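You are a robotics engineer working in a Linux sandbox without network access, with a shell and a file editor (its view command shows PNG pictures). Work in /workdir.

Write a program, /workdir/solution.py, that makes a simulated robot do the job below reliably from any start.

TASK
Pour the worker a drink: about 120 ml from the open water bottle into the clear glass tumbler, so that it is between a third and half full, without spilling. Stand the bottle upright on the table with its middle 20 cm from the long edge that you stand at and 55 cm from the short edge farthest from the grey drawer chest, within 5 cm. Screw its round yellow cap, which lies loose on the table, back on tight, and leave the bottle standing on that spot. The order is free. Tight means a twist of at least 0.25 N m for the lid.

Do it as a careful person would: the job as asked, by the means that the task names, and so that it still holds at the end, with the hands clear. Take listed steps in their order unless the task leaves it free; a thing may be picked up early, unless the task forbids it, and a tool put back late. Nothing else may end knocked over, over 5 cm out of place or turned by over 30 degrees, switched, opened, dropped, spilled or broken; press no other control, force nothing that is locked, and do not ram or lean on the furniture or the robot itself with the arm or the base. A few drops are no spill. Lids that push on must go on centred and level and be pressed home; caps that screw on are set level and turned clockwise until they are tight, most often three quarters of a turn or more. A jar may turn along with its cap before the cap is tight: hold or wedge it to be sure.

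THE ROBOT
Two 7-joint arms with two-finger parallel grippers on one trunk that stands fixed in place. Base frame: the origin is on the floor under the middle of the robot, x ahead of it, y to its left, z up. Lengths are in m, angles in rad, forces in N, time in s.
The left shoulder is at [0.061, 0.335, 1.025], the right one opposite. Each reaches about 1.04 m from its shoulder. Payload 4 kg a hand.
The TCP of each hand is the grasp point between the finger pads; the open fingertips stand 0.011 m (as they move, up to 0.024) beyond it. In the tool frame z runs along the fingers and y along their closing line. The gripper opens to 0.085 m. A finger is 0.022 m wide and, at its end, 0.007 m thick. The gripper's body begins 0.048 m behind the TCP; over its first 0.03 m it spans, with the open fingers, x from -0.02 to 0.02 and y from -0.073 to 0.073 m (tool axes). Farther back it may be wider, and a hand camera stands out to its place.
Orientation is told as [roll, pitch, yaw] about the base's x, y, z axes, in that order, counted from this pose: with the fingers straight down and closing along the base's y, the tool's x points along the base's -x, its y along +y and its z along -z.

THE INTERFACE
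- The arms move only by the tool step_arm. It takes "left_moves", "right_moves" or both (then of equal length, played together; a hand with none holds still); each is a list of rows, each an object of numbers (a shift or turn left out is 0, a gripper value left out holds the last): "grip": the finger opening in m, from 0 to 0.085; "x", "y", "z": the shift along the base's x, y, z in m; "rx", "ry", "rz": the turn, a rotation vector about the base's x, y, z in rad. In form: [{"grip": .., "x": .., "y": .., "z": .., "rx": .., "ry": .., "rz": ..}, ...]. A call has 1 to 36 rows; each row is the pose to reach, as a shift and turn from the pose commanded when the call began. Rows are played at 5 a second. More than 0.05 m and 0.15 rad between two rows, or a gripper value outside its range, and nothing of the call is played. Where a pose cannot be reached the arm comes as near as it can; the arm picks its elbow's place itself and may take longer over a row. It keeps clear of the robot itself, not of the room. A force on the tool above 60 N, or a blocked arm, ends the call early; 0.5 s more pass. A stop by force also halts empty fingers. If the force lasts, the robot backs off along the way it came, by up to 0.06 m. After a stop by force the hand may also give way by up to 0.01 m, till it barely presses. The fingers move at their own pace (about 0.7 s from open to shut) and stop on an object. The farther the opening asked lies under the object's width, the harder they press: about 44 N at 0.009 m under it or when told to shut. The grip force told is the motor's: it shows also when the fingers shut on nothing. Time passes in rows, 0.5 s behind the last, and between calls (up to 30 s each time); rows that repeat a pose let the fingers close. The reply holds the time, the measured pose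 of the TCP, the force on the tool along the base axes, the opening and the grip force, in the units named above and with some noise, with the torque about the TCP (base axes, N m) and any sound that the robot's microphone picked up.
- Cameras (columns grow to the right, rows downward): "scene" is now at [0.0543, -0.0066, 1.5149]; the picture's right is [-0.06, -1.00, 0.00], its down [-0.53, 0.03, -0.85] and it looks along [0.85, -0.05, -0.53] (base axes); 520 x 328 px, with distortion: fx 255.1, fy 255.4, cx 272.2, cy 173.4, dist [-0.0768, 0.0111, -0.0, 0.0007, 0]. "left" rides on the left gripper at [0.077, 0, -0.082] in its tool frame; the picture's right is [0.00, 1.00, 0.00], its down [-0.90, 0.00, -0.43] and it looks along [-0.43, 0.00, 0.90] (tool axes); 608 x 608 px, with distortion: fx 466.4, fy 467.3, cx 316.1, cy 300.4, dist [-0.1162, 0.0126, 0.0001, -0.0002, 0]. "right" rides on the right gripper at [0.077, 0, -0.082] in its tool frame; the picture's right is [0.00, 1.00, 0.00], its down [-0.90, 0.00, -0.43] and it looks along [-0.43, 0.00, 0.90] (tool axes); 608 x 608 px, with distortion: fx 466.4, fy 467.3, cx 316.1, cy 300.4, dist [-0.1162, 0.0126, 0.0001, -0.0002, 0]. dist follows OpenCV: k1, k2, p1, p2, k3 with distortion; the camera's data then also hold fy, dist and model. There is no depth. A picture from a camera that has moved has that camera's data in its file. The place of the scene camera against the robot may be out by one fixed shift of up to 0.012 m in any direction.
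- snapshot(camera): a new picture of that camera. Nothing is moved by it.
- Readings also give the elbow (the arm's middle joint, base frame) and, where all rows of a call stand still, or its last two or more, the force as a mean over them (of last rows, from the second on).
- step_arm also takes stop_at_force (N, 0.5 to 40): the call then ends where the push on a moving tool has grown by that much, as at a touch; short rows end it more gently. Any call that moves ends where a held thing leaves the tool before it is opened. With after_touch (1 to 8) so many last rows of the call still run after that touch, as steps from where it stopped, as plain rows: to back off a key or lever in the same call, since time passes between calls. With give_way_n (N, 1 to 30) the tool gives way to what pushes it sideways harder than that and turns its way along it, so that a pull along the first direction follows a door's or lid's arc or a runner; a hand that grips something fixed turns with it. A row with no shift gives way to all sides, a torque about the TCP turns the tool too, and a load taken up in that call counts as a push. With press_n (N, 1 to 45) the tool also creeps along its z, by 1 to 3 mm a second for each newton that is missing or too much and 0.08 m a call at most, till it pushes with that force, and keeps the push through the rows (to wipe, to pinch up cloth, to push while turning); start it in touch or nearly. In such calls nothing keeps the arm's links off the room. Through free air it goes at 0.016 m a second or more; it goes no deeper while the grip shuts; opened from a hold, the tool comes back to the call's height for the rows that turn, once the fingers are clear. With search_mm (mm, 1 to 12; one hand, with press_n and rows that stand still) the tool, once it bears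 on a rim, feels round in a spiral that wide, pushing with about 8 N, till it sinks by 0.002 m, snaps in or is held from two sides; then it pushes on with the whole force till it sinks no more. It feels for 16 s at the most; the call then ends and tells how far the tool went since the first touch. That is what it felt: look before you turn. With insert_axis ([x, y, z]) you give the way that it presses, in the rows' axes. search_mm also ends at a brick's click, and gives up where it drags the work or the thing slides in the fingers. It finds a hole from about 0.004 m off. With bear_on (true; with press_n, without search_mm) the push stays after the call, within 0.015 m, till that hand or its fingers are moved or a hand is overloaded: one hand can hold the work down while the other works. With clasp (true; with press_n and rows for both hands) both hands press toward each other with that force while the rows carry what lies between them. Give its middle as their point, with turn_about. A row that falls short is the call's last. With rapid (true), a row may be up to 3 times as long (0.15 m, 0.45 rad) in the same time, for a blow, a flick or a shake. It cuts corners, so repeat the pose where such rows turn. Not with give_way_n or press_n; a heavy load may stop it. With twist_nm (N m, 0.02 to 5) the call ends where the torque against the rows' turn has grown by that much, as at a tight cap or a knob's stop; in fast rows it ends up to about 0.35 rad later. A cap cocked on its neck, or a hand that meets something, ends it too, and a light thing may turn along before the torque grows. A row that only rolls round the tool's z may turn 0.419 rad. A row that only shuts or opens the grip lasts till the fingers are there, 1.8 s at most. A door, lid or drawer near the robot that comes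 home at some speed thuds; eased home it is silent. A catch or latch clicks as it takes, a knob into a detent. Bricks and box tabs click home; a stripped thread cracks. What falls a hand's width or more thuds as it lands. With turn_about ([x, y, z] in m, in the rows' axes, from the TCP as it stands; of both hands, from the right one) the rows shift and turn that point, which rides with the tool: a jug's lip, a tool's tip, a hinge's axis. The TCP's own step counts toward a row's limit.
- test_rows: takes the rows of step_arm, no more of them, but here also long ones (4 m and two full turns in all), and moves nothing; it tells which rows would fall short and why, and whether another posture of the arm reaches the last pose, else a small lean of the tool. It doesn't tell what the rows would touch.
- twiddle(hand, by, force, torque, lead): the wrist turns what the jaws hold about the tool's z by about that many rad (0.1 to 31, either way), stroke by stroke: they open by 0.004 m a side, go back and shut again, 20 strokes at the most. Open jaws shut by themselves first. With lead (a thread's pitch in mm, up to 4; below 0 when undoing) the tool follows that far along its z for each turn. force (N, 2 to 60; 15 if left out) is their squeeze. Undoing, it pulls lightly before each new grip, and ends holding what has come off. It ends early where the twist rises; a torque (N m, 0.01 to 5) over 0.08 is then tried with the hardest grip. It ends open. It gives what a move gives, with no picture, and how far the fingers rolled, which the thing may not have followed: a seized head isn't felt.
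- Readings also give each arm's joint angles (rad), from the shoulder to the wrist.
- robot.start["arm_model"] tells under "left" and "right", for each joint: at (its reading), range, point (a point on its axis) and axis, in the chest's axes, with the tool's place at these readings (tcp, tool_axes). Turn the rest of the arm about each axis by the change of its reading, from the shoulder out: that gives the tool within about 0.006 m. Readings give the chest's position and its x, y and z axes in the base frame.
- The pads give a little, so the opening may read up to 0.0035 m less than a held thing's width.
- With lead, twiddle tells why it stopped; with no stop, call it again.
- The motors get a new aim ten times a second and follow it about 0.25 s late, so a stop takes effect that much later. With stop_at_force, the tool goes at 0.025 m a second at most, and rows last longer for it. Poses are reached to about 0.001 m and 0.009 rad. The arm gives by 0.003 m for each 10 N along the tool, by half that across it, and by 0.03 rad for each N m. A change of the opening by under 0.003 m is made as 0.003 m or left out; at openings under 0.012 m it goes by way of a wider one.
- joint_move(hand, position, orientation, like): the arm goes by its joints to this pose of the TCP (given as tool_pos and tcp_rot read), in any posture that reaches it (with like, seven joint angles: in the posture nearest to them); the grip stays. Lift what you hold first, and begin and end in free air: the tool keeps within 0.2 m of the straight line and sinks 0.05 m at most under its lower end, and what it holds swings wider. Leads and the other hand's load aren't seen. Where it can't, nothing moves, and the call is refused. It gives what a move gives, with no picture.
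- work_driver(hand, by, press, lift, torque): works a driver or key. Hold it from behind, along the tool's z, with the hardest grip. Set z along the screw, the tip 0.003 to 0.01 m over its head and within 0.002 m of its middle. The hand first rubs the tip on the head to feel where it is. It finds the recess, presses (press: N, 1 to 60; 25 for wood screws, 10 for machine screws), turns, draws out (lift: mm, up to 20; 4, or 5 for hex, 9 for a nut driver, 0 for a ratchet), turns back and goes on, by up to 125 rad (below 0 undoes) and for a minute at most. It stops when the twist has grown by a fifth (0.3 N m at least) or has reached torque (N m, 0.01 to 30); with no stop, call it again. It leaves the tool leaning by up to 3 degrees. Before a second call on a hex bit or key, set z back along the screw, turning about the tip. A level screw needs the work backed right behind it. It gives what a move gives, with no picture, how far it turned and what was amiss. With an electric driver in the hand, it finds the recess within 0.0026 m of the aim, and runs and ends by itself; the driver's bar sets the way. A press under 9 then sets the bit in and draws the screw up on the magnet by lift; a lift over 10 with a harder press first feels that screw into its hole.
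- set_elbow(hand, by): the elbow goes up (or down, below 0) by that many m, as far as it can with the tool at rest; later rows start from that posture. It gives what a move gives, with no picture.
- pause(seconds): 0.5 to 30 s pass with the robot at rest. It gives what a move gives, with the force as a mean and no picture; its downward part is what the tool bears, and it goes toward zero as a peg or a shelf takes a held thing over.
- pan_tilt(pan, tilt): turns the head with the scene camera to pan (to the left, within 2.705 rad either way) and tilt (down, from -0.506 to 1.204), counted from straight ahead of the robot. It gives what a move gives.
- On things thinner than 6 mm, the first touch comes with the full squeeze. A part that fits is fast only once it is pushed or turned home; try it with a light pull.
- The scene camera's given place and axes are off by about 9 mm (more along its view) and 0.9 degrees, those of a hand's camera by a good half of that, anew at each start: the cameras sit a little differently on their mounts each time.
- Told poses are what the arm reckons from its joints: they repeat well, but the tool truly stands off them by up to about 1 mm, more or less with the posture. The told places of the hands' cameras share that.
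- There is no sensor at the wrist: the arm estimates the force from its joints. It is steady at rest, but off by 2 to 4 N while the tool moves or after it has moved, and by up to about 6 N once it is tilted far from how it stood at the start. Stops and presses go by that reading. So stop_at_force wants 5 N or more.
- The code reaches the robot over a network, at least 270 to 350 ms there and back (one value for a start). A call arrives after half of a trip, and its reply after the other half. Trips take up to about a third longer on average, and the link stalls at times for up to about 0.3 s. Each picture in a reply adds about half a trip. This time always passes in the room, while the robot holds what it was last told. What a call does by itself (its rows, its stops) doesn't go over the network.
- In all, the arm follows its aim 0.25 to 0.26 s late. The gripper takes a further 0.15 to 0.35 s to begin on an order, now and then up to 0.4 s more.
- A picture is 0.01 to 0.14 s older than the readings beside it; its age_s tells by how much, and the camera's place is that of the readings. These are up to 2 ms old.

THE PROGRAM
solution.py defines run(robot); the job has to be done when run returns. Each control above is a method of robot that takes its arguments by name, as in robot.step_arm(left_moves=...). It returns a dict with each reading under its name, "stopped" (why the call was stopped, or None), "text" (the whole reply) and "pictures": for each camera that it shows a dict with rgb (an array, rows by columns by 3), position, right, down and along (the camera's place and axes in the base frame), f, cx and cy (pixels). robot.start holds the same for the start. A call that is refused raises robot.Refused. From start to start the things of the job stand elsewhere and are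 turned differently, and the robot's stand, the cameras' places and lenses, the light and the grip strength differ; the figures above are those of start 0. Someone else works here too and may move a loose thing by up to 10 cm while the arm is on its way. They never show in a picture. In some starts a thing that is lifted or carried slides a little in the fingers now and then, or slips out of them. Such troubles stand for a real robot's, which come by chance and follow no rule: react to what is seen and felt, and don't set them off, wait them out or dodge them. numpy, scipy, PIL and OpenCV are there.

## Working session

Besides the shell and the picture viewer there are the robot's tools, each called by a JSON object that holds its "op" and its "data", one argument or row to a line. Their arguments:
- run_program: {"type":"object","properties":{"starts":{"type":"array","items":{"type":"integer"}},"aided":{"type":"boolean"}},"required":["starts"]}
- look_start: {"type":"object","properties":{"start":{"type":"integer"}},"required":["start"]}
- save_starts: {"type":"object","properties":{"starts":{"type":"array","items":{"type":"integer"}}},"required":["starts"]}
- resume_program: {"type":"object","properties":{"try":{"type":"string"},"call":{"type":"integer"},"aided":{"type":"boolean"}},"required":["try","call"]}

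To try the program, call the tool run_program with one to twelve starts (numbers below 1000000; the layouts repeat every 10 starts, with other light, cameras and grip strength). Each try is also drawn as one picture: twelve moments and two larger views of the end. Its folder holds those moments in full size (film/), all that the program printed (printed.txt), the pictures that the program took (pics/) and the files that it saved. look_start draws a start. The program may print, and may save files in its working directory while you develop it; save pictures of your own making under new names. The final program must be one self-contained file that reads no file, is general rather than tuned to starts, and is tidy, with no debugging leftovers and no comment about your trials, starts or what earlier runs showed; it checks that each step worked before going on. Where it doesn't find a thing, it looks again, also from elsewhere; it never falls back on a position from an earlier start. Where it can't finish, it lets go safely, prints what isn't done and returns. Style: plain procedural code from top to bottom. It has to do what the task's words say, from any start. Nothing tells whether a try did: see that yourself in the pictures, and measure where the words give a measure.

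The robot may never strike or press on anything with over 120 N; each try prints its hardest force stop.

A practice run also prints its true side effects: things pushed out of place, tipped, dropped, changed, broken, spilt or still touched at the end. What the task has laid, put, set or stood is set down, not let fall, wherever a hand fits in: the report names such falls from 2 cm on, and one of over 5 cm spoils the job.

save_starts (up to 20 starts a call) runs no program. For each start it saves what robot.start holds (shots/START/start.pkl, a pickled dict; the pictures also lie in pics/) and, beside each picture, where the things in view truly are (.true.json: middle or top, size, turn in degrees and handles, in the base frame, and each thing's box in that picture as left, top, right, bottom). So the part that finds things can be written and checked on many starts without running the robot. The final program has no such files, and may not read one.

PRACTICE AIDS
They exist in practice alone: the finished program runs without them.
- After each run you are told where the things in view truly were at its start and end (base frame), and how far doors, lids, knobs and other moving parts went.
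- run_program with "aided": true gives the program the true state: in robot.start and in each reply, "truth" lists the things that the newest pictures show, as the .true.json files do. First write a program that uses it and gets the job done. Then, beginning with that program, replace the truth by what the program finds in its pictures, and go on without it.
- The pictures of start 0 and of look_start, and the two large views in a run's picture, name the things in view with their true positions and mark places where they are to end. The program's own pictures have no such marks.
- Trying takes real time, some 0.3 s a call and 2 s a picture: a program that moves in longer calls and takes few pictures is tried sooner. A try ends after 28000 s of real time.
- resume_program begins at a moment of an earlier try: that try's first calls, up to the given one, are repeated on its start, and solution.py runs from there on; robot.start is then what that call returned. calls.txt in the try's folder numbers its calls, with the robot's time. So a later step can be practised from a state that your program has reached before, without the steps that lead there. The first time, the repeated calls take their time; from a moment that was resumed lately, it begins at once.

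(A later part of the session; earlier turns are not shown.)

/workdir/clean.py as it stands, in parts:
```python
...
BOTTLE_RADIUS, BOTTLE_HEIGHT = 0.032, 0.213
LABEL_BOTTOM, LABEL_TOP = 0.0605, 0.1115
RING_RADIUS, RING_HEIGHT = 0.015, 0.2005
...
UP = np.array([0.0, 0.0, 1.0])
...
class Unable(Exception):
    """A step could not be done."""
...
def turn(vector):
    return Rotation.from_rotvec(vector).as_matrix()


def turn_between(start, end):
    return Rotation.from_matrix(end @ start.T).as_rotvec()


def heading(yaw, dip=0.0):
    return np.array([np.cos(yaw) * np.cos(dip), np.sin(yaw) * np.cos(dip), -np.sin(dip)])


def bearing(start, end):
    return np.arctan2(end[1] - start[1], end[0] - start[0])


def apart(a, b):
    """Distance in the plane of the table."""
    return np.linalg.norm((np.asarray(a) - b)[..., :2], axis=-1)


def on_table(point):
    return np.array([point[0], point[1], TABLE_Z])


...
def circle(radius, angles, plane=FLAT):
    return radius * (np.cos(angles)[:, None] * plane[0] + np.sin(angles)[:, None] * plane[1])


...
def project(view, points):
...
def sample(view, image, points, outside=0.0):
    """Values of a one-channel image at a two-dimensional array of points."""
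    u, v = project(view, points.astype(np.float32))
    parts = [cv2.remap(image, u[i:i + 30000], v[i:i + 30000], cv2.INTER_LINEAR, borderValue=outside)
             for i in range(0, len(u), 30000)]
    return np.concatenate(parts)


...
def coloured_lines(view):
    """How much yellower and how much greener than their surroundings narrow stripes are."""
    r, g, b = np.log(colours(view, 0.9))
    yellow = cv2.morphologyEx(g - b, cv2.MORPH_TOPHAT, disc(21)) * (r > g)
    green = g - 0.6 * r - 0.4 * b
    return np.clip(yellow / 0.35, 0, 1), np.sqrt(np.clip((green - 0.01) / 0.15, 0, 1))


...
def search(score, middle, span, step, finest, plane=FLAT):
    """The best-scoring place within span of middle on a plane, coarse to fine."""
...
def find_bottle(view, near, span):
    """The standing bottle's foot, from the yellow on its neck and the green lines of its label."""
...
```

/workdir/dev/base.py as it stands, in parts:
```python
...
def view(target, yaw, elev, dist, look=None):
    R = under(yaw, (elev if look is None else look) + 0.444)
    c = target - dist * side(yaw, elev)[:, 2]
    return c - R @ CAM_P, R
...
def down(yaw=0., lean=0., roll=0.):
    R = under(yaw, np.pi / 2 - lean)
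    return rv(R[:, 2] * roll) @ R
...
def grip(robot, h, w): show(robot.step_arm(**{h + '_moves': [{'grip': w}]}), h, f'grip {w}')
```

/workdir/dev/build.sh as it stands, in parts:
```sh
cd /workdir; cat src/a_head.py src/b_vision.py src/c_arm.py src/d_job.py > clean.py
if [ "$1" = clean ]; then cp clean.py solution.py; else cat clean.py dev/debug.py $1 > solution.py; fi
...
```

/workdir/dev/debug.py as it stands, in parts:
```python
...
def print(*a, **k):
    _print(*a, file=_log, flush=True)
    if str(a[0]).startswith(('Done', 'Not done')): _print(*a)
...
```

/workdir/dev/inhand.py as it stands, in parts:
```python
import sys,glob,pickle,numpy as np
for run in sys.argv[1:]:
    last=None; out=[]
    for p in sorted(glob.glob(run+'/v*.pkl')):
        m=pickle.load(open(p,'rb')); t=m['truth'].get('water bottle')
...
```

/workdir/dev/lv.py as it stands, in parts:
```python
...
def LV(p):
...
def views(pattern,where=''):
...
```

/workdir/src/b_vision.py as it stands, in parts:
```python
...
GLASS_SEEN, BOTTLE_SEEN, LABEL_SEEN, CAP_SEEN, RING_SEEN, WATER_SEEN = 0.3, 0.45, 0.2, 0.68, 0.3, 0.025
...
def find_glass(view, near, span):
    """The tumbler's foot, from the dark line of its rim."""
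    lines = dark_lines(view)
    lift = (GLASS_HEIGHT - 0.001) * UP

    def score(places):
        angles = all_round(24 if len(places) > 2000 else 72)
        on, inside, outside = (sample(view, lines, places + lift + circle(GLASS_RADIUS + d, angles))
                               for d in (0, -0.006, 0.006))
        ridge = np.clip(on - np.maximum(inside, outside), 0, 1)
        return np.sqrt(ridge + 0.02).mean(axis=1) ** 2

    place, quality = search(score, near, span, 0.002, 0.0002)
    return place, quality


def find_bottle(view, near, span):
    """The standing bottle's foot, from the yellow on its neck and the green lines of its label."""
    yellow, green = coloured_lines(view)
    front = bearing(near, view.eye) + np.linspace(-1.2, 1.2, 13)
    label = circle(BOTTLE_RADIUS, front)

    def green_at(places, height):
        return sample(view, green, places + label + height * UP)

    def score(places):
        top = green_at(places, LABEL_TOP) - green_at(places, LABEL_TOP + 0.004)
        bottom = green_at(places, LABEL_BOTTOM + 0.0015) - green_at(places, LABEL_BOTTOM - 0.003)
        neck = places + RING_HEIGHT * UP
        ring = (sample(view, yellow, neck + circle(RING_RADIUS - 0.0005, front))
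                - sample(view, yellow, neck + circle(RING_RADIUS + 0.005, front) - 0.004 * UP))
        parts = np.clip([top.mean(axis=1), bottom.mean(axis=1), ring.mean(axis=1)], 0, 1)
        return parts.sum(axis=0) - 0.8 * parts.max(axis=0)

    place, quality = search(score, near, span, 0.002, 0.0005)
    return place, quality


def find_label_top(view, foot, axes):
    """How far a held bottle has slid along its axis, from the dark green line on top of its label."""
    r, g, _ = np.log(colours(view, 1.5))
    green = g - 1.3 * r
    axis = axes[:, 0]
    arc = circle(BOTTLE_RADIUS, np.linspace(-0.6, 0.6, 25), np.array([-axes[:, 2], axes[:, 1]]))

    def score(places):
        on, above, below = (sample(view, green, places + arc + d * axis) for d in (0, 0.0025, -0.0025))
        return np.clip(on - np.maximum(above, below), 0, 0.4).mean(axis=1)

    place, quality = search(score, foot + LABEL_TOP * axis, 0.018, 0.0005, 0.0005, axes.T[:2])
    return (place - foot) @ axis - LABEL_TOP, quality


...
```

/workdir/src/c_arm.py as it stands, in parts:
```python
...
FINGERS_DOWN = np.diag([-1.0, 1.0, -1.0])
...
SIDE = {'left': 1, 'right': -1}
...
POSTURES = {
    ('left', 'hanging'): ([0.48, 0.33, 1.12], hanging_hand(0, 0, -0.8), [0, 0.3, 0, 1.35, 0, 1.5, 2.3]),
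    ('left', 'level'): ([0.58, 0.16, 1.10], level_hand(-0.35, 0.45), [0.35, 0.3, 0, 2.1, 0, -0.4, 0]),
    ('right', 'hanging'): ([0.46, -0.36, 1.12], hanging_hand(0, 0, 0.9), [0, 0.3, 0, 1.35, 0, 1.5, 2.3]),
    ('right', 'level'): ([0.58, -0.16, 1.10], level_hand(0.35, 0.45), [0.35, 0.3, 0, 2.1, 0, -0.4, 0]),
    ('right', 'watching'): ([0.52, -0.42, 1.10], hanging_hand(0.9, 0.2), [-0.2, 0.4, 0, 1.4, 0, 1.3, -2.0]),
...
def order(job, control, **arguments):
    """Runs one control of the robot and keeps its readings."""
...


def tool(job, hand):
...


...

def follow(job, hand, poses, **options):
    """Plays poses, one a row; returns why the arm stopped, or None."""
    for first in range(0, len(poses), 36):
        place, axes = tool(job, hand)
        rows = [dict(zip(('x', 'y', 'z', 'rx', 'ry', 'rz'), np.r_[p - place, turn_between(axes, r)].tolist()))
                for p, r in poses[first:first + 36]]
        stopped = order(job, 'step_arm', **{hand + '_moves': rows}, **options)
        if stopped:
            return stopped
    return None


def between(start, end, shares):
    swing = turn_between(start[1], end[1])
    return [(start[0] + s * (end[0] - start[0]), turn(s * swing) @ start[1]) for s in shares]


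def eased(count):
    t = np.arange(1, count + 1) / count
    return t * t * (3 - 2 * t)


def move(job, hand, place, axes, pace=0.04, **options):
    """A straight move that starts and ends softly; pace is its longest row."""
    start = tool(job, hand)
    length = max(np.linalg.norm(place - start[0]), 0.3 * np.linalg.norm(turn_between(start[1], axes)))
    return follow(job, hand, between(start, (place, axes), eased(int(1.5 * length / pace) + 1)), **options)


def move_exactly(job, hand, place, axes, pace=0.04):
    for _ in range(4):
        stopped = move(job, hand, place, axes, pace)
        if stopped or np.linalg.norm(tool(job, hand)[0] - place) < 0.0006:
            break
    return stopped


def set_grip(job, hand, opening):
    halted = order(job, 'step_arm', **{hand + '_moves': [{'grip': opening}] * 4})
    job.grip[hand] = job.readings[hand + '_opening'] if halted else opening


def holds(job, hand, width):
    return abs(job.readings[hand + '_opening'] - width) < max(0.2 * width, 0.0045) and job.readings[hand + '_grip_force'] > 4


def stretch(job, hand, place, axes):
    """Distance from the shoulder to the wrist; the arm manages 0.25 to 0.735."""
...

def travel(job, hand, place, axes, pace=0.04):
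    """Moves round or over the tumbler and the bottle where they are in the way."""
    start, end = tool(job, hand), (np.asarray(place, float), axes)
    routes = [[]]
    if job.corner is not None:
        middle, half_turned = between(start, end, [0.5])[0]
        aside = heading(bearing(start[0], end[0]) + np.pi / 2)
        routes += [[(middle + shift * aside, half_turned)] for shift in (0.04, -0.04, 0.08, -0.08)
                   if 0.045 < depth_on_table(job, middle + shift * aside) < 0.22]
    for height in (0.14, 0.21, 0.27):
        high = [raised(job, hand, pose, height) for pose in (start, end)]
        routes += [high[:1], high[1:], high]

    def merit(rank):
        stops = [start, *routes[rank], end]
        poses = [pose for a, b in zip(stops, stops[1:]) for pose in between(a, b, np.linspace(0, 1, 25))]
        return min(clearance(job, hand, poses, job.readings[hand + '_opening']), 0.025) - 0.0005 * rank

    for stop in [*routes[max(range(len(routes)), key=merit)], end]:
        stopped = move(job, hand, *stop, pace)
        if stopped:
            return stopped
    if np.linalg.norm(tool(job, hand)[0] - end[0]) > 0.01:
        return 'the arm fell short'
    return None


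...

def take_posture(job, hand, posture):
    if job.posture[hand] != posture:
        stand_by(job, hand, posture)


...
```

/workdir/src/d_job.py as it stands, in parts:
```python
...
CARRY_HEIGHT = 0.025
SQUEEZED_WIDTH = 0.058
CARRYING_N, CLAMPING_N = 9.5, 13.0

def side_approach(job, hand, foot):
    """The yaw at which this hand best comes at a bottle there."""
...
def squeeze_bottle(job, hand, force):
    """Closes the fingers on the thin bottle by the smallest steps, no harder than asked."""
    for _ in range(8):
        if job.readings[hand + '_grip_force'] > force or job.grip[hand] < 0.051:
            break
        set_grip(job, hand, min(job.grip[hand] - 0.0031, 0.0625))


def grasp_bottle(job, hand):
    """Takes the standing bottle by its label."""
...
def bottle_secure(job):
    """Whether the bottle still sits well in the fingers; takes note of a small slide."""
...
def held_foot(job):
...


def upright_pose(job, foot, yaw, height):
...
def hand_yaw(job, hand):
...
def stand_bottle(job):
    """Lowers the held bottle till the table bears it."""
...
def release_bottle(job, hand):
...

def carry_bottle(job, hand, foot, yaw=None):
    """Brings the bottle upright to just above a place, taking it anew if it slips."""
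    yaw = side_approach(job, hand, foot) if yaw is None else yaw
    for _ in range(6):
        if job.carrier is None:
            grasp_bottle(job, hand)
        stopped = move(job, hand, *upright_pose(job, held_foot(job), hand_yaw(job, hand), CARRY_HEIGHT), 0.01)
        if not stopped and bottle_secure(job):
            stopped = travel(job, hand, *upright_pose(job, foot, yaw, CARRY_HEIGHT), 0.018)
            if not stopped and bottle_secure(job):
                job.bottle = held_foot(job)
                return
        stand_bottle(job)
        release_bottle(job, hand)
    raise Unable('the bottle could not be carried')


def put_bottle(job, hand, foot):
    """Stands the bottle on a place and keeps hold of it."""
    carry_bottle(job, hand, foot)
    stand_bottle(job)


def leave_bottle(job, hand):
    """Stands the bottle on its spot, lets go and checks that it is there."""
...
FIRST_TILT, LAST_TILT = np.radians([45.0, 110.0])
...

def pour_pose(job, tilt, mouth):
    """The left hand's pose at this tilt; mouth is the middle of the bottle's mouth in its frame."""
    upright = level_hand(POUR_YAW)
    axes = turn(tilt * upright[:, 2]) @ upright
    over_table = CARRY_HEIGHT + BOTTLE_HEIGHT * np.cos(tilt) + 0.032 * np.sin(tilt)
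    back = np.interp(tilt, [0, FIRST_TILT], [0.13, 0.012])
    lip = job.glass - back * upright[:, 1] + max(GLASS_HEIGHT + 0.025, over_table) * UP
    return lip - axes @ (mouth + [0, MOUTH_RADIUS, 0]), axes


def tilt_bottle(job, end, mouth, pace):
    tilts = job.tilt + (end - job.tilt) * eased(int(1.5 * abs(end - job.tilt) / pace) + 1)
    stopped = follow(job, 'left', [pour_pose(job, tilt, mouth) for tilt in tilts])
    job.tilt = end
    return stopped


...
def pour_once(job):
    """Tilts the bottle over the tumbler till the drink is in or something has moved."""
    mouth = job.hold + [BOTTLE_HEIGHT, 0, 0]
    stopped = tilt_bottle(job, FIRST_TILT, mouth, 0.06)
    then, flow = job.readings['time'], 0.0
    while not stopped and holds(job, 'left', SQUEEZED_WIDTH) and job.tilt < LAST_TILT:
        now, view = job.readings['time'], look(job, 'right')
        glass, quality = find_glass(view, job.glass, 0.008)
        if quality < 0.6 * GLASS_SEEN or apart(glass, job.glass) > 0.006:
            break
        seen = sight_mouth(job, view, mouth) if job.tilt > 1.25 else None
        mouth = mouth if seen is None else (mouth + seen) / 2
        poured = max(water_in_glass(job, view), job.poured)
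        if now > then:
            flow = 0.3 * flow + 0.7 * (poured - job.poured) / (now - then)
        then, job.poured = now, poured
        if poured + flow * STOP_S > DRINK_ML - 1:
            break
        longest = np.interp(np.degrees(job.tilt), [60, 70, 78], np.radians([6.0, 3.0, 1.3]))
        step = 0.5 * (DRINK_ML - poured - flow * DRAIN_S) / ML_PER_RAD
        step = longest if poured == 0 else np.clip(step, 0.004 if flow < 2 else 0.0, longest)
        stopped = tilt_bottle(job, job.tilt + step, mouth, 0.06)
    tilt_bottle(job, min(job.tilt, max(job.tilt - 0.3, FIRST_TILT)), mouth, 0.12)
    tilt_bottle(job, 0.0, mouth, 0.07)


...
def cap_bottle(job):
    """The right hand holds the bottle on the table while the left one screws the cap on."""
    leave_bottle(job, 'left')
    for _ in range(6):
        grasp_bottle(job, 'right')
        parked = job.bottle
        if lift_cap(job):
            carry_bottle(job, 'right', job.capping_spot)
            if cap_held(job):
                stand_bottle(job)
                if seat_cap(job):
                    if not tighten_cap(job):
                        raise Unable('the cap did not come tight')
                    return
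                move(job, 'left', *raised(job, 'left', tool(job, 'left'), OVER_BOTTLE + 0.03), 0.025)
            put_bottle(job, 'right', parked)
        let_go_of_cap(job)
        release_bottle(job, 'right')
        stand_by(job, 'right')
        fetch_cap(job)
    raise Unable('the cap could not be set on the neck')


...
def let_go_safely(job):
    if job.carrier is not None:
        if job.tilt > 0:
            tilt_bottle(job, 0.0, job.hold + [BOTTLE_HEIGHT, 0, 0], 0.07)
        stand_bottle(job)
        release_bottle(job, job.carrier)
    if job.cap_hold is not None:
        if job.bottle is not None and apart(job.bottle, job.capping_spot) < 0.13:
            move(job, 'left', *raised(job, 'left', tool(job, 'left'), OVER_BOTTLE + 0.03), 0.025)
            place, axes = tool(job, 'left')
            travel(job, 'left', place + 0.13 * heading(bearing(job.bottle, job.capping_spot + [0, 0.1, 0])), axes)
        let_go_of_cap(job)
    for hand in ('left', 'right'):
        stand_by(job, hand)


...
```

```bash
cd /workdir; cat > dev/botfit.py <<'E'
exec(open('/workdir/dev/lv.py').read())
import sys
tiles=[]
for n in sys.argv[1:]:
    v=LV('runs/'+n); t=v.picture['truth']['water bottle']; b=on_table(t['centre'])
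    p,q=find_bottle(v,b,0.13); p2,q2=find_bottle(v,b,0.01); print(n,p,q,p2,q2)
    yellow,green=coloured_lines(v)
    a=v.picture['rgb'][...,::-1].copy(); m=np.dstack([np.zeros_like(green),green,yellow]); m=(m*255).astype(np.uint8)
    fr=bearing(b,v.eye)+np.linspace(-1.2,1.2,13)
    for P,c in ((p,(0,0,255)),(p2,(255,128,0))):
        for h,r in ((LABEL_TOP,BOTTLE_RADIUS),(LABEL_BOTTOM,BOTTLE_RADIUS),(RING_HEIGHT,RING_RADIUS)):
            for U,W in zip(*project(v,P+h*UP+circle(r,fr))):
                cv2.circle(a,(int(U),int(W)),2,c,-1)
    tiles.append(np.hstack([a,m]))
cv2.imwrite('pics/m.png',np.vstack(tiles))
E
python3 dev/botfit.py 016_start4/v051
```

```text
016_start4/v051 [0.8555 0.1265 0.75  ] 0.8851990699768066 [0.806 0.092 0.75 ] 0.6386796236038208
```

View /workdir/pics/m.png

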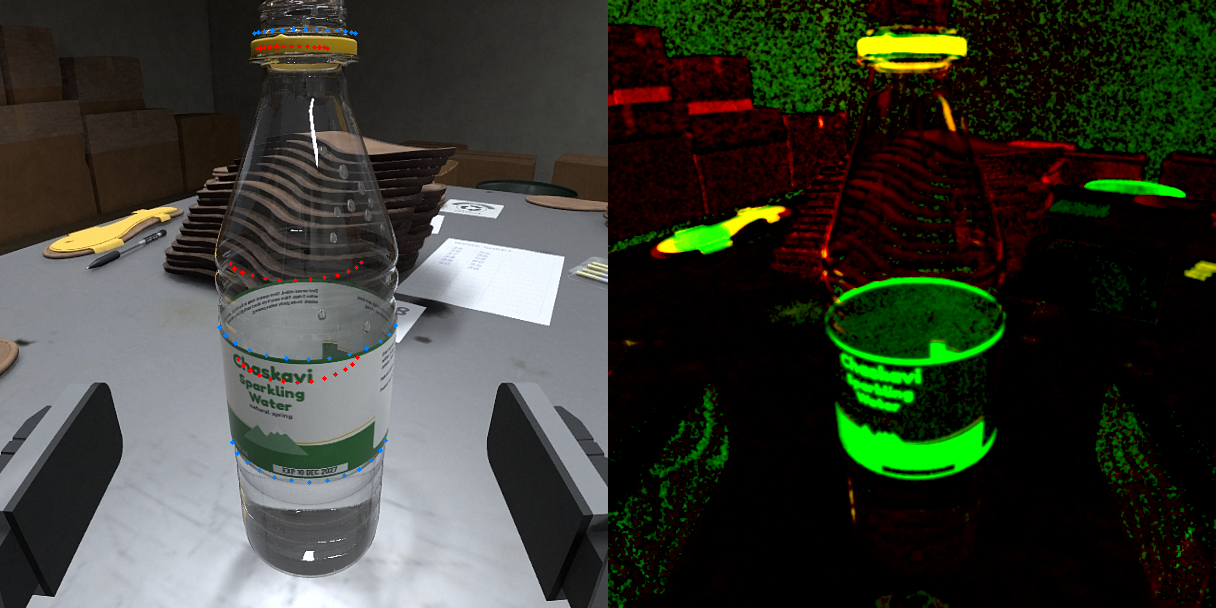

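```bash
cd /workdir; cat > dev/botall.py <<'E'
exec(open('/workdir/dev/lv.py').read())
import sys
def scorer(view, near, dz, R, mode):
    yellow, green = coloured_lines(view)
    front = bearing(near, view.eye) + np.linspace(-1.2, 1.2, 13)
    label = circle(BOTTLE_RADIUS, front)
    def green_at(places, height):
        return sample(view, green, places + label + height * UP)
    def score(places):
        top = green_at(places, LABEL_TOP) - green_at(places, LABEL_TOP + 0.004)
        bottom = green_at(places, LABEL_BOTTOM + 0.0015) - green_at(places, LABEL_BOTTOM - 0.003)
        neck = places + (RING_HEIGHT-dz) * UP
        ring = (sample(view, yellow, neck + circle(R, front))
                - sample(view, yellow, neck + circle(R + 0.0055, front) - 0.004 * UP))
        parts = np.clip([top.mean(axis=1), bottom.mean(axis=1), ring.mean(axis=1)], 0, 1)
        return parts.sum(axis=0) - 0.8 * parts.max(axis=0)
    return score
V=[(n,v) for pat in ('runs/013*','runs/016*') for n,v in views(pat,'') if v.picture['where'].endswith(('sight_bottle','look_round')) and 'water bottle' in v.picture['truth']]
V=[(n,v) for n,v in V if not ('016_start4' in n and n[-3:]>'052')]
for dz,R in ((0,0.0145),(0.002,0.0155),(0.003,0.0155),(0.004,0.0155)):
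    out={}
    for n,v in V:
        b=on_table(v.picture['truth']['water bottle']['centre']); sc=scorer(v,b,dz,R,0)
        p,q=search(sc,b,0.014,0.002,0.0005)
        f=search(lambda P: sc(P)*(apart(P[:,0],b)>0.025),b,0.13,0.002,0.0005)[1]
        k='look' if 'look_round' in v.picture['where'] else 'far' if v.eye[2]>1.0 else 'near'
        h=heading(bearing(v.eye,b)); out.setdefault(k,[]).append((q,f,q-f,(p-b)@h*1000))
    for k,o in out.items():
        o=np.array(o); print(dz,R,k,len(o),'q min %.2f med %.2f | false max %.2f | margin min %.2f | along mean %.1f sd %.1f'%(o[:,0].min(),np.median(o[:,0]),o[:,1].max(),o[:,2].min(),o[:,3].mean(),o[:,3].std()))
E
python3 dev/botall.py
```

```text
0 0.0145 look 16 q min 0.00 med 0.31 | false max 0.20 | margin min -0.06 | along mean -0.8 sd 4.0
0 0.0145 far 37 q min 0.65 med 1.01 | false max 0.42 | margin min 0.43 | along mean 0.4 sd 1.7
0 0.0145 near 22 q min 0.64 med 1.38 | false max 0.89 | margin min -0.25 | along mean 0.7 sd 2.8
0.002 0.0155 look 16 q min 0.00 med 0.30 | false max 0.26 | margin min -0.06 | along mean -0.7 sd 4.0
0.002 0.0155 far 37 q min 0.60 med 0.97 | false max 0.50 | margin min 0.29 | along mean 0.8 sd 1.6
0.002 0.0155 near 22 q min 0.85 med 1.31 | false max 0.91 | margin min 0.31 | along mean 0.7 sd 2.7
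0.003 0.0155 look 16 q min 0.00 med 0.27 | false max 0.28 | margin min -0.05 | along mean -0.6 sd 4.0
0.003 0.0155 far 37 q min 0.43 med 0.91 | false max 0.49 | margin min 0.01 | along mean 0.7 sd 1.9
0.003 0.0155 near 22 q min 0.50 med 1.27 | false max 0.86 | margin min -0.36 | along mean 0.7 sd 2.7
0.004 0.0155 look 16 q min 0.00 med 0.24 | false max 0.30 | margin min -0.06 | along mean -0.4 sd 3.9
0.004 0.0155 far 37 q min 0.36 med 0.74 | false max 0.54 | margin min -0.18 | along mean 0.9 sd 2.1
0.004 0.0155 near 22 q min 0.54 med 1.04 | false max 0.86 | margin min -0.11 | along mean 0.7 sd 2.7
```

```bash
cd /workdir; cat > dev/ev.py <<'E'
import sys,re,glob
for run in [r for a in sys.argv[1:] for r in sorted(glob.glob(a))]:
    L=open(run+'/log.txt').read().split('\n'); out=[]
    looks=sum('look_round' in l for l in L if l.startswith('LOOK'))
    for i,l in enumerate(L):
        m=re.match(r' +([\d.]+) (.) (\S*) (.*?)p\[(.*?)\] F\[(.*?)\] T(\S+) o(\S+) g(\S+) q\[(.*?)\] (.*)',l)
        if m:
            t,h,w,opt,p,F,T,o,g,q,rest=m.groups(); w='/'.join(w.split('/')[-3:])
            if 'squeeze' in w and 'squeeze' not in L[i+1]: out.append('%sB %.1f@%s'%(h,float(o)*1000,g))
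            elif 'press_n' in opt: out.append('press z%s%s'%(p.split(', ')[2],re.sub(r".*touch: (\[.*?\]).*",r' \1',rest) if 'touch' in rest else ''))
            elif "'by'" in opt: out.append('twiddle z%s %s %s'%(p.split(', ')[2],re.search(r'rolled: ([\d.-]+)',rest).group(1),'' if 'torque asked' in rest else rest[:150]))
            elif rest.strip() and not ('squeeze' in w and 'left the tool' in rest and 'heard' not in rest):
                out.append('\n   %s %s %s z%s %s\n  '%(t,h,w,p.split(', ')[2],re.sub(r'stopped in row \d+ \(\w+ hand\): ','',rest)[:70]+(' HEARD '+re.search(r'heard: [^\']*',rest).group(0) if 'heard' in rest else '')))
        elif l.startswith(('# bring','# tip','# move_b')): out.append(l.split()[1][:5])
        elif l.startswith(('# pick_cap False','# lift_cap False','# sight_cap False')): out.append(l.split()[1].upper()+'-FAIL')
        elif 'find_label_top' in l:
            a,b=[float(x) for x in re.findall(r'-?\d+\.\d+(?:e-?\d+)?',l.replace('float64',''))[:2]]
            if abs(a)>0.003 or b<0.24: out.append('slide %.1f q%.2f'%(a*1000,b))
        elif l.startswith(('Done','Not done')): out.append('\n   '+l[:110])
    lv=[l for l in L if 'find_level' in l]
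    print(run[5:],'looks',looks,'level',re.findall(r'\d\.\d{4}',lv[-1])[:2] if lv else None,'tilt',max([float(re.search(r'tilt (\S+)',l).group(1)) for l in L if l.startswith('LOOK')]),'|',', '.join(out))
E
python3 dev/ev.py 'runs/016*'
```

```text
016_start0 looks 2 level ['0.0470', '0.0616'] tilt 89.4 | bring, lB 57.3@14.7, rB 56.2@12.7, press z0.9879, press z0.9814 [-0.0013, -0.0029, -0.0064], twiddle z0.9788 4.538 , 
   Done: about 118 ml poured, the cap is tight and the bottle is on its spot.
016_start2 looks 2 level ['0.0477', '0.0683'] tilt 89.7 | bring, lB 60.4@4.3, rB 56.0@10.0, press z0.9821, twiddle z0.9794 5.445 , 
   Done: about 120 ml poured, the cap is tight and the bottle is on its spot.
016_start3 looks 2 level ['0.0457', '0.0701'] tilt 89.2 | bring, lB 57.5@11.4, rB 58.8@12.6, 
   Not done: screw the cap on, stand the bottle on its spot (it found no way there; nothing moved).
016_start4 looks 2 level ['0.0472', '0.0674'] tilt 89.1 | bring, lB 59.2@10.7, slide 3.5 q0.33, slide 4.0 q0.33, slide 4.0 q0.34, slide 3.5 q0.32, slide 4.0 q0.33, 
   Not done: screw the cap on, stand the bottle on its spot (the bottle could not be grasped).
016_start5 looks 2 level ['0.0472', '0.0633'] tilt 89.2 | bring, lB 55.9@14.0, slide 3.5 q0.30, rB 58.5@10.2, press z0.9824, twiddle z0.9799 4.538 , 
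   Done: about 119 ml poured, the cap is tight and the bottle is on its spot.
016_start6 looks 2 level ['0.0465', '0.0657'] tilt 89.1 | bring, lB 58.5@12.5, slide -18.0 q0.17, 
   159.9 l carry_bottle/stand_bottle/move z0.8519 STOP the force on the tool changed by as much as was asked; the comman
  , lB 58.7@10.2, slide 12.5 q0.09, 
   192.2 l carry_bottle/stand_bottle/move z0.8604 STOP the force on the tool changed by as much as was asked; the comman
  , lB 58.5@13.4, rB 58.5@12.8, press z0.9819, twiddle z0.9792 4.817 , 
   Done: about 116 ml poured, the cap is tight and the bottle is on its spot.
```

```bash
cd /workdir; for r in 016_start2 016_start0 016_start5; do grep squeeze_bottle runs/$r/log.txt | sed -E 's/^ *([0-9.]+) (.) .* o([0-9.]+) g([0-9.]+) q\[[^]]*\](.{0,3}).*/\2 \3@\4\5/' | tr '\n' ' ' | tr -s ' '; echo; done; python3 dev/inhand.py runs/016_start6 runs/016_start2 runs/016_start4 | tr '|' '\n' | cut -c1-80 | head -40;  awk '$1>148 && $1<195 && $2=="l"' runs/016_start6/log.txt | sed -E 's/q\[[^]]*\]//; s/pour\///' | cut -c1-150
```

```text
l 0.0633@0.1 l 0.0692@0.0 ST l 0.0628@0.1 l 0.0696@0.1 ST l 0.0633@0.0 l 0.0692@0.0 ST l 0.0633@0.0 l 0.0604@4.3 r 0.0624@0.0 r 0.0600@2.8 r 0.0588@1.0 ST r 0.0576@5.9 ST r 0.0560@10.0 
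l 0.0625@0.8 l 0.0603@3.7 l 0.0588@8.8 l 0.0573@14.7 r 0.0625@0.0 r 0.0599@2.2 r 0.0585@6.2 r 0.0562@12.7 
l 0.0623@0.6 l 0.0600@2.5 l 0.0581@8.1 l 0.0559@14.0 r 0.0623@0.5 r 0.0623@0.1 ST r 0.0604@4.6 r 0.0585@10.2 
runs/016_start6 v016 l [21.9  0.8  1. ] tilt 0/0 
 v017 l [ 4.4  1.2 -0.3] tilt 0/0 
 v020 l [21.7  0.7  0.8] tilt 0/0 
 v022 l [-5.8  0.5 -3.9] tilt 0/8 
 v025 l [21.1  0.9  1.2] tilt 0/0 
 v026 l [18.6  1.2  0.3] tilt 0/0 
 v041 l [20.6  0.6  0.6] tilt 83/83 
 v052 l [18.2  0.8  1. ] tilt 0/0 
 v059 r [21.8  1.  -4.3] tilt 0/0
runs/016_start2 v016 l [20.7 -1.   3.2] tilt 0/0 
 v033 l [19.1  0.6  3.8] tilt 85/84 
 v038 l [20.8 -1.4  4.2] tilt 89/89 
 v039 l [19.9  0.1  2.8] tilt 89/89 
 v047 l [21.3 -1.2  3.7] tilt 0/0 
 v053 r [20.3 -1.7 -4.3] tilt 0/0
runs/016_start4 v016 l [22.   0.1 -1.9] tilt 0/0
   148.6 l carry_bottle/grasp_bottle/move  p[0.7659, 0.0213, 0.8346] F[-1.7, 4.6, -3.8] T-0.54 o0.0853 g0.0   
   150.7 l carry_bottle/grasp_bottle/squeeze_bottle/set_grip  p[0.7657, 0.0209, 0.835] F[-1.6, 3.8, -2.9] T-0.54 o0.0628 g0.9   
   152.5 l carry_bottle/grasp_bottle/squeeze_bottle/set_grip  p[0.7656, 0.0211, 0.835] F[-2.0, 4.9, -3.4] T-0.52 o0.0605 g6.1   
   154.5 l carry_bottle/grasp_bottle/squeeze_bottle/set_grip  p[0.7654, 0.0211, 0.8351] F[-1.8, 4.9, -3.6] T-0.51 o0.0585 g12.5   
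   157.3 l carry_bottle/move  p[0.7657, 0.021, 0.8596] F[-2.1, 4.9, -7.3] T-0.66 o0.0585 g11.8   
   159.9 l carry_bottle/stand_bottle/move  p[0.7668, 0.0205, 0.8519] F[-2.0, 4.7, -2.8] T-0.58 o0.0585 g12.4  STOP stopped in row 6 (left hand): the f
   162.0 l carry_bottle/release_bottle/set_grip  p[0.7658, 0.0215, 0.8519] F[-1.3, 3.4, -2.3] T-0.51 o0.0685 g0.0   
   164.0 l carry_bottle/release_bottle/set_grip  p[0.7657, 0.0215, 0.8518] F[-1.2, 3.5, -2.2] T-0.51 o0.0853 g0.1   
   166.1 l carry_bottle/release_bottle/move  p[0.697, 0.0503, 0.8518] F[-1.8, 4.8, -1.4] T-0.79 o0.0853 g0.0   
   168.2 l carry_bottle/grasp_bottle/settle_on_bottle/sight_bottle/travel/move  p[0.6357, 0.0752, 0.9501] F[-0.2, 2.2, -3.5] T-0.33 o0.0853 g0.1   
   171.0 l carry_bottle/grasp_bottle/settle_on_bottle/sight_bottle/travel/move  p[0.6916, 0.0534, 0.8705] F[-1.5, 4.5, -1.6] T-0.68 o0.0853 g0.0   
   172.9 l carry_bottle/grasp_bottle/move  p[0.7056, 0.0474, 0.8341] F[-2.0, 3.1, -1.1] T-0.5 o0.0853 g0.1   
   176.6 l carry_bottle/grasp_bottle/move  p[0.7669, 0.022, 0.8352] F[-2.2, 3.6, -2.0] T-0.53 o0.0853 g0.0   
   178.7 l carry_bottle/grasp_bottle/squeeze_bottle/set_grip  p[0.7666, 0.0218, 0.8353] F[-2.6, 2.5, -1.9] T-0.54 o0.0625 g1.0   
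   180.9 l carry_bottle/grasp_bottle/squeeze_bottle/set_grip  p[0.7665, 0.0221, 0.8351] F[-2.4, 3.7, -2.1] T-0.59 o0.0625 g0.0  STOP stopped in row 4 
   182.5 l carry_bottle/grasp_bottle/squeeze_bottle/set_grip  p[0.7665, 0.022, 0.8352] F[-2.1, 3.8, -2.5] T-0.6 o0.0607 g3.6   
   184.9 l carry_bottle/grasp_bottle/squeeze_bottle/set_grip  p[0.7665, 0.022, 0.8353] F[-1.8, 3.9, -2.3] T-0.68 o0.0587 g10.2   
   187.1 l carry_bottle/move  p[0.7667, 0.0222, 0.8596] F[-0.3, 4.3, -6.5] T-0.71 o0.0587 g10.7   
   189.6 l carry_bottle/travel/move  p[0.7169, 0.0095, 0.8648] F[-0.5, 5.9, 0.5] T-0.63 o0.0587 g12.2   
   192.2 l carry_bottle/stand_bottle/move  p[0.7194, 0.0094, 0.8604] F[-2.1, 4.4, -5.6] T-0.71 o0.0575 g7.1  STOP stopped in row 6 (left hand): the fo
   194.2 l carry_bottle/release_bottle/set_grip  p[0.7201, 0.0096, 0.8612] F[-2.1, 4.5, -2.1] T-0.57 o0.0680 g0.1   
```

```bash
cd /workdir; python3 - <<'E'
s=open('src/b_vision.py').read()
s=s.replace("""        neck = places + RING_HEIGHT * UP
        ring = (sample(view, yellow, neck + circle(RING_RADIUS - 0.0005, front))
                - sample(view, yellow, neck + circle(RING_RADIUS + 0.005, front) - 0.004 * UP))""","""        neck = places + (RING_HEIGHT - 0.0015) * UP
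        ring = (sample(view, yellow, neck + circle(RING_RADIUS, front))
                - sample(view, yellow, neck + circle(RING_RADIUS + 0.0055, front) - 0.004 * UP))""")
s=s.replace("""    place, quality = search(score, near, span, 0.002, 0.0005)
    return place, quality
""","""    close, anywhere = (search(score, near, reach, 0.002, 0.0005) for reach in (0.014, span))
    return close if close[1] > max(0.65 * anywhere[1], BOTTLE_SEEN) else anywhere
""")
s=s.replace("""    place, quality = search(score, near, span, 0.002, 0.0002)
    return place, quality
""","""    return search(score, near, span, 0.002, 0.0002)
""")
s=s.replace("foot + LABEL_TOP * axis, 0.018, 0.0005","foot + (LABEL_TOP - 0.01) * axis, 0.024, 0.0005")
open('src/b_vision.py','w').write(s)

s=open('src/c_arm.py').read()
i=s.index('def follow('); j=s.index('def eased')
s=s[:i]+'''def between(start, end, shares):
    swing = turn_between(start[1], end[1])
    return [(start[0] + s * (end[0] - start[0]), turn(s * swing) @ start[1]) for s in shares]


def way_length(start, end):
    return max(np.linalg.norm(end[0] - start[0]), 0.3 * np.linalg.norm(turn_between(start[1], end[1])))


def in_steps(start, stops, longest):
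    """The way through the stops, cut into steps no longer than this."""
    poses = []
    for stop in stops:
        count = int(way_length(start, stop) / longest) + 1
        poses += between(start, stop, np.arange(1, count + 1) / count)
        start = stop
    return poses


def follow(job, hand, poses, **options):
    """Plays poses, one a row; returns why the arm stopped, or None."""
    poses = in_steps(tool(job, hand), poses, 0.041)
    for first in range(0, len(poses), 36):
        place, axes = tool(job, hand)
        if way_length((place, axes), poses[first]) > 0.044:
            return 'the arm fell short'
        rows = [dict(zip(('x', 'y', 'z', 'rx', 'ry', 'rz'), np.r_[p - place, turn_between(axes, r)].tolist()))
                for p, r in poses[first:first + 36]]
        stopped = order(job, 'step_arm', **{hand + '_moves': rows}, **options)
        if stopped:
            return stopped
    return None


'''+s[j:]
s=s.replace('''    start = tool(job, hand)
    length = max(np.linalg.norm(place - start[0]), 0.3 * np.linalg.norm(turn_between(start[1], axes)))
    return follow(job, hand, between(start, (place, axes), eased(int(1.5 * length / pace) + 1)), **options)''','''    start, end = tool(job, hand), (place, axes)
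    return follow(job, hand, between(start, end, eased(int(1.5 * way_length(start, end) / pace) + 1)), **options)''')
s=s.replace('''def travel(job, hand, place, axes, pace=0.04):
    """Moves round or over the tumbler and the bottle where they are in the way."""''','''def route(job, hand, place, axes):
    """The stops on a way that goes round or over the tumbler and the bottle where it must."""''')
i=s.index('    for stop in [*routes[max('); j=s.index('def take_posture')
s=s[:i]+'''    return [*routes[max(range(len(routes)), key=merit)], end]


def travel(job, hand, place, axes, pace=0.04):
    for stop in route(job, hand, place, axes):
        stopped = move(job, hand, *stop, pace)
        if stopped:
            return stopped
    return 'the arm fell short' if np.linalg.norm(tool(job, hand)[0] - place) > 0.01 else None


def stand_by(job, hand, posture=None):
    """Brings an empty hand to a ready pose, by default that of its present posture."""
    here, axes, _ = POSTURES[hand, job.posture[hand]]
    travel(job, hand, here, axes)
    if posture in (None, job.posture[hand]):
        return
    there, new_axes, joints = POSTURES[hand, posture]
    angles = Rotation.from_matrix(new_axes @ FINGERS_DOWN).as_euler('xyz').tolist()
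    for outward, up in ((0, 0), (0.06, 0.03), (0.12, 0.06), (0.03, 0.08), (0.16, 0)):
        shift = np.array([0, SIDE[hand] * outward, up])
        if outward:
            move(job, hand, here + shift, axes)
        try:
            order(job, 'joint_move', hand=hand, position=(there + shift).tolist(), orientation=angles, like=joints)
        except job.robot.Refused:
            continue
        job.posture[hand] = posture
        return
    raise Unable('the %s arm could not change its posture' % hand)


'''+s[j:]
open('src/c_arm.py','w').write(s)

s=open('src/d_job.py').read()
s=s.replace('''    for _ in range(8):
        if job.readings[hand + '_grip_force'] > force or job.grip[hand] < 0.051:
            break
        set_grip(job, hand, min(job.grip[hand] - 0.0031, 0.0625))''','''    for touch in np.linspace(0.0625, 0.0575, 16):
        if job.readings[hand + '_grip_force'] > force or job.grip[hand] < 0.051:
            break
        set_grip(job, hand, min(job.grip[hand] - 0.0031, touch))''')
s=s.replace("CARRYING_N, CLAMPING_N = 9.5, 13.0","CARRYING_N, CLAMPING_N = 8.5, 13.0")
i=s.index('def carry_bottle'); j=s.index('def put_bottle')
s=s[:i]+'''def carry_through(job, stops):
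    """Carries the bottle in short legs, so that it can't be dragged far once it has slid down."""
    poses = in_steps(tool(job, job.carrier), stops, 0.035)
    return all(not move(job, job.carrier, *pose, 0.014) and bottle_secure(job) for pose in poses)


def carry_bottle(job, hand, foot, yaw=None):
    """Brings the bottle upright to just above a place, taking it anew if it slips."""
    yaw = side_approach(job, hand, foot) if yaw is None else yaw
    for _ in range(8):
        if job.carrier is None:
            grasp_bottle(job, hand)
        if (carry_through(job, [upright_pose(job, held_foot(job), hand_yaw(job, hand), CARRY_HEIGHT)])
                and carry_through(job, route(job, hand, *upright_pose(job, foot, yaw, CARRY_HEIGHT)))):
            job.bottle = held_foot(job)
            return
        stand_bottle(job)
        release_bottle(job, hand)
    raise Unable('the bottle could not be carried')


'''+s[j:]
s=s.replace('''    stopped = follow(job, 'left', [pour_pose(job, tilt, mouth) for tilt in tilts])
    job.tilt = end
    return stopped''','''    stopped = follow(job, 'left', [pour_pose(job, tilt, mouth) for tilt in tilts])
    job.tilt = np.arccos(tool(job, 'left')[1][2, 0]) if stopped else end
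    return stopped''')
s=s.replace('''    mouth = job.hold + [BOTTLE_HEIGHT, 0, 0]
    stopped = tilt_bottle(job, FIRST_TILT, mouth, 0.06)
''','''    stopped = any(tilt_bottle(job, share * FIRST_TILT, held_mouth(job), 0.06) or not bottle_secure(job)
                  for share in (0.33, 0.67, 1))
    mouth = held_mouth(job)
''')
s=s.replace('''def pour_pose(job, tilt, mouth):''','''def held_mouth(job):
    return job.hold + [BOTTLE_HEIGHT, 0, 0]


def pour_pose(job, tilt, mouth):''')
s=s.replace("tilt_bottle(job, 0.0, job.hold + [BOTTLE_HEIGHT, 0, 0], 0.07)","tilt_bottle(job, 0.0, held_mouth(job), 0.07)")
s=s.replace('''    leave_bottle(job, 'left')
    for _ in range(6):''','''    leave_bottle(job, 'left')
    take_posture(job, 'left', 'hanging')
    for _ in range(6):''')
open('src/d_job.py','w').write(s)
E
sh dev/build.sh; sed -n '/^def pour_once/,/^# -.*capping/p' src/d_job.py; python3 dev/s.py runs/016_start6 24 54 | cut -c1-130
```

```text
1354 clean.py
def pour_once(job):
    """Tilts the bottle over the tumbler till the drink is in or something has moved."""
    stopped = any(tilt_bottle(job, share * FIRST_TILT, held_mouth(job), 0.06) or not bottle_secure(job)
                  for share in (0.33, 0.67, 1))
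    mouth = held_mouth(job)
    then, flow = job.readings['time'], 0.0
    while not stopped and holds(job, 'left', SQUEEZED_WIDTH) and job.tilt < LAST_TILT:
        now, view = job.readings['time'], look(job, 'right')
        glass, quality = find_glass(view, job.glass, 0.008)
        if quality < 0.6 * GLASS_SEEN or apart(glass, job.glass) > 0.006:
            break
        seen = sight_mouth(job, view, mouth) if job.tilt > 1.25 else None
        mouth = mouth if seen is None else (mouth + seen) / 2
        poured = max(water_in_glass(job, view), job.poured)
        if now > then:
            flow = 0.3 * flow + 0.7 * (poured - job.poured) / (now - then)
        then, job.poured = now, poured
        if poured + flow * STOP_S > DRINK_ML - 1:
            break
        longest = np.interp(np.degrees(job.tilt), [60, 70, 78], np.radians([6.0, 3.0, 1.3]))
        step = 0.5 * (DRINK_ML - poured - flow * DRAIN_S) / ML_PER_RAD
        step = longest if poured == 0 else np.clip(step, 0.004 if flow < 2 else 0.0, longest)
        stopped = tilt_bottle(job, job.tilt + step, mouth, 0.06)
    tilt_bottle(job, min(job.tilt, max(job.tilt - 0.3, FIRST_TILT)), mouth, 0.12)
    tilt_bottle(job, 0.0, mouth, 0.07)


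def pour(job):
    sight_glass(job)
    watch_glass(job)
    for _ in range(6):
        glass = job.glass
        carry_bottle(job, 'left', glass + 0.141 * heading(POUR_YAW + np.pi / 2), POUR_YAW)
        watch_glass(job)
        if apart(glass, job.glass) > 0.01:
            continue
        pour_once(job)
        if not bottle_secure(job):
            stand_bottle(job)
            release_bottle(job, 'left')
        job.poured = water_in_glass(job, watch_glass(job))
        if job.poured > DRINK_ML - 10:
            stand_by(job, 'right')
            return
    raise Unable('the tumbler holds only %.0f ml' % job.poured)


# ---------------------------------------------------------------- capping

v024 l sight_bottle  (w,[0.726,0.008,0.856],0,120.0) = bottle ([0.7259,0.0112],1.4939)
  213.7 l squeeze_bottle/set_grip p[0.7277,0.0104,0.8357] F[-2.2,4.1,-4.2] T-0.42 o0.0620 g0.1 STOP stopped in row 4 (left hand): 
v025 l grasp_bottle  (w,[0.728,0.009,0.857],0,121.0) = label_top (0.0015,0.4000)
v026 l bottle_secure  (w,[0.728,0.009,0.879],0,116.0) = label_top (-0.0014,0.4000)
v027 l bottle_secure  (w,[0.716,0.007,0.882],0,127.0) = label_top (0.0020,0.4000)
v028 r watch_glass  (t,[0.68,-0.129,0.796],0,-80.0) = glass ([ 0.6787,-0.1272],0.6710)
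v029 r pour_once 45.0  = level (0.0315,0.0019)
v030 r pour_once 51.0  = level (0.0392,0.0019)
v031 r pour_once 57.0  = level (0.0307,0.0020)
v032 r pour_once 63.0  = level (0.0315,0.0022)
v033 r pour_once 68.1  = level (0.0392,0.0025)
v034 r pour_once 71.7  = sight_mouth [ 0.1248 0. -0.0023] = level (0.0412,0.0029)
v035 r pour_once 74.3  = sight_mouth [ 0.1241 0. -0.0025] = level (0.0410,0.0027)
v036 r pour_once 76.4  = sight_mouth [ 0.1241 0. -0.0023] = level (0.0445,0.0023)
v037 r pour_once 78.0  = sight_mouth [ 0.1234 0. -0.0019] = level (0.0417,0.0029)
v038 r pour_once 79.3  = sight_mouth [ 0.1237 0. -0.0018] = level (0.0407,0.0028)
v039 r pour_once 80.6  = sight_mouth [ 0.1234 0. -0.0015] = level (0.0410,0.0030)
v040 r pour_once 81.9  = sight_mouth [ 0.1242 0. -0.0018] = level (0.0412,0.0023)
v041 r pour_once 83.2  = sight_mouth [ 0.1245 0. -0.0019] = level (0.0397,0.0030)
v042 r pour_once 84.5  = sight_mouth [ 0.125 0. -0.0025] = level (0.0115,0.0046)
v043 r pour_once 85.8  = sight_mouth [ 0.1242 0. -0.0022] = level (0.0167,0.0146)
v044 r pour_once 87.1  = sight_mouth [ 0.1243 0. -0.0023] = level (0.0235,0.0436)
v045 r pour_once 88.1  = sight_mouth [ 0.1237 0. -0.0021] = level (0.0300,0.0484)
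v046 r pour_once 88.8  = sight_mouth [ 0.1244 0. -0.0025] = level (0.0352,0.0583)
v047 r pour_once 89.1  = sight_mouth [ 0.1246 0. -0.0025] = level (0.0397,0.0654)
v048 r pour_once 89.1  = sight_mouth [ 0.1248 0. -0.0022] = level (0.0430,0.0660)
v049 r pour_once 89.1  = sight_mouth [ 0.1238 0. -0.0016] = level (0.0442,0.0658)
v050 r pour_once 89.1  = sight_mouth [ 0.1233 0. -0.0013] = level (0.0460,0.0663)
v051 r pour_once 89.1  = sight_mouth [ 0.1229 0. -0.0012] = level (0.0477,0.0691)
v052 l bottle_secure  (w,[0.715,0.008,0.883],0,127.0) = label_top (0.0015,0.3986)
v053 r watch_glass  (t,[0.68,-0.129,0.796],0,-80.0) = glass ([ 0.6786,-0.1276],0.6312) = level (0.0465,0.0657)
v054 l bottle_secure  (w,[0.716,0.008,0.882],0,127.0) = label_top (0.0010,0.4000)
```

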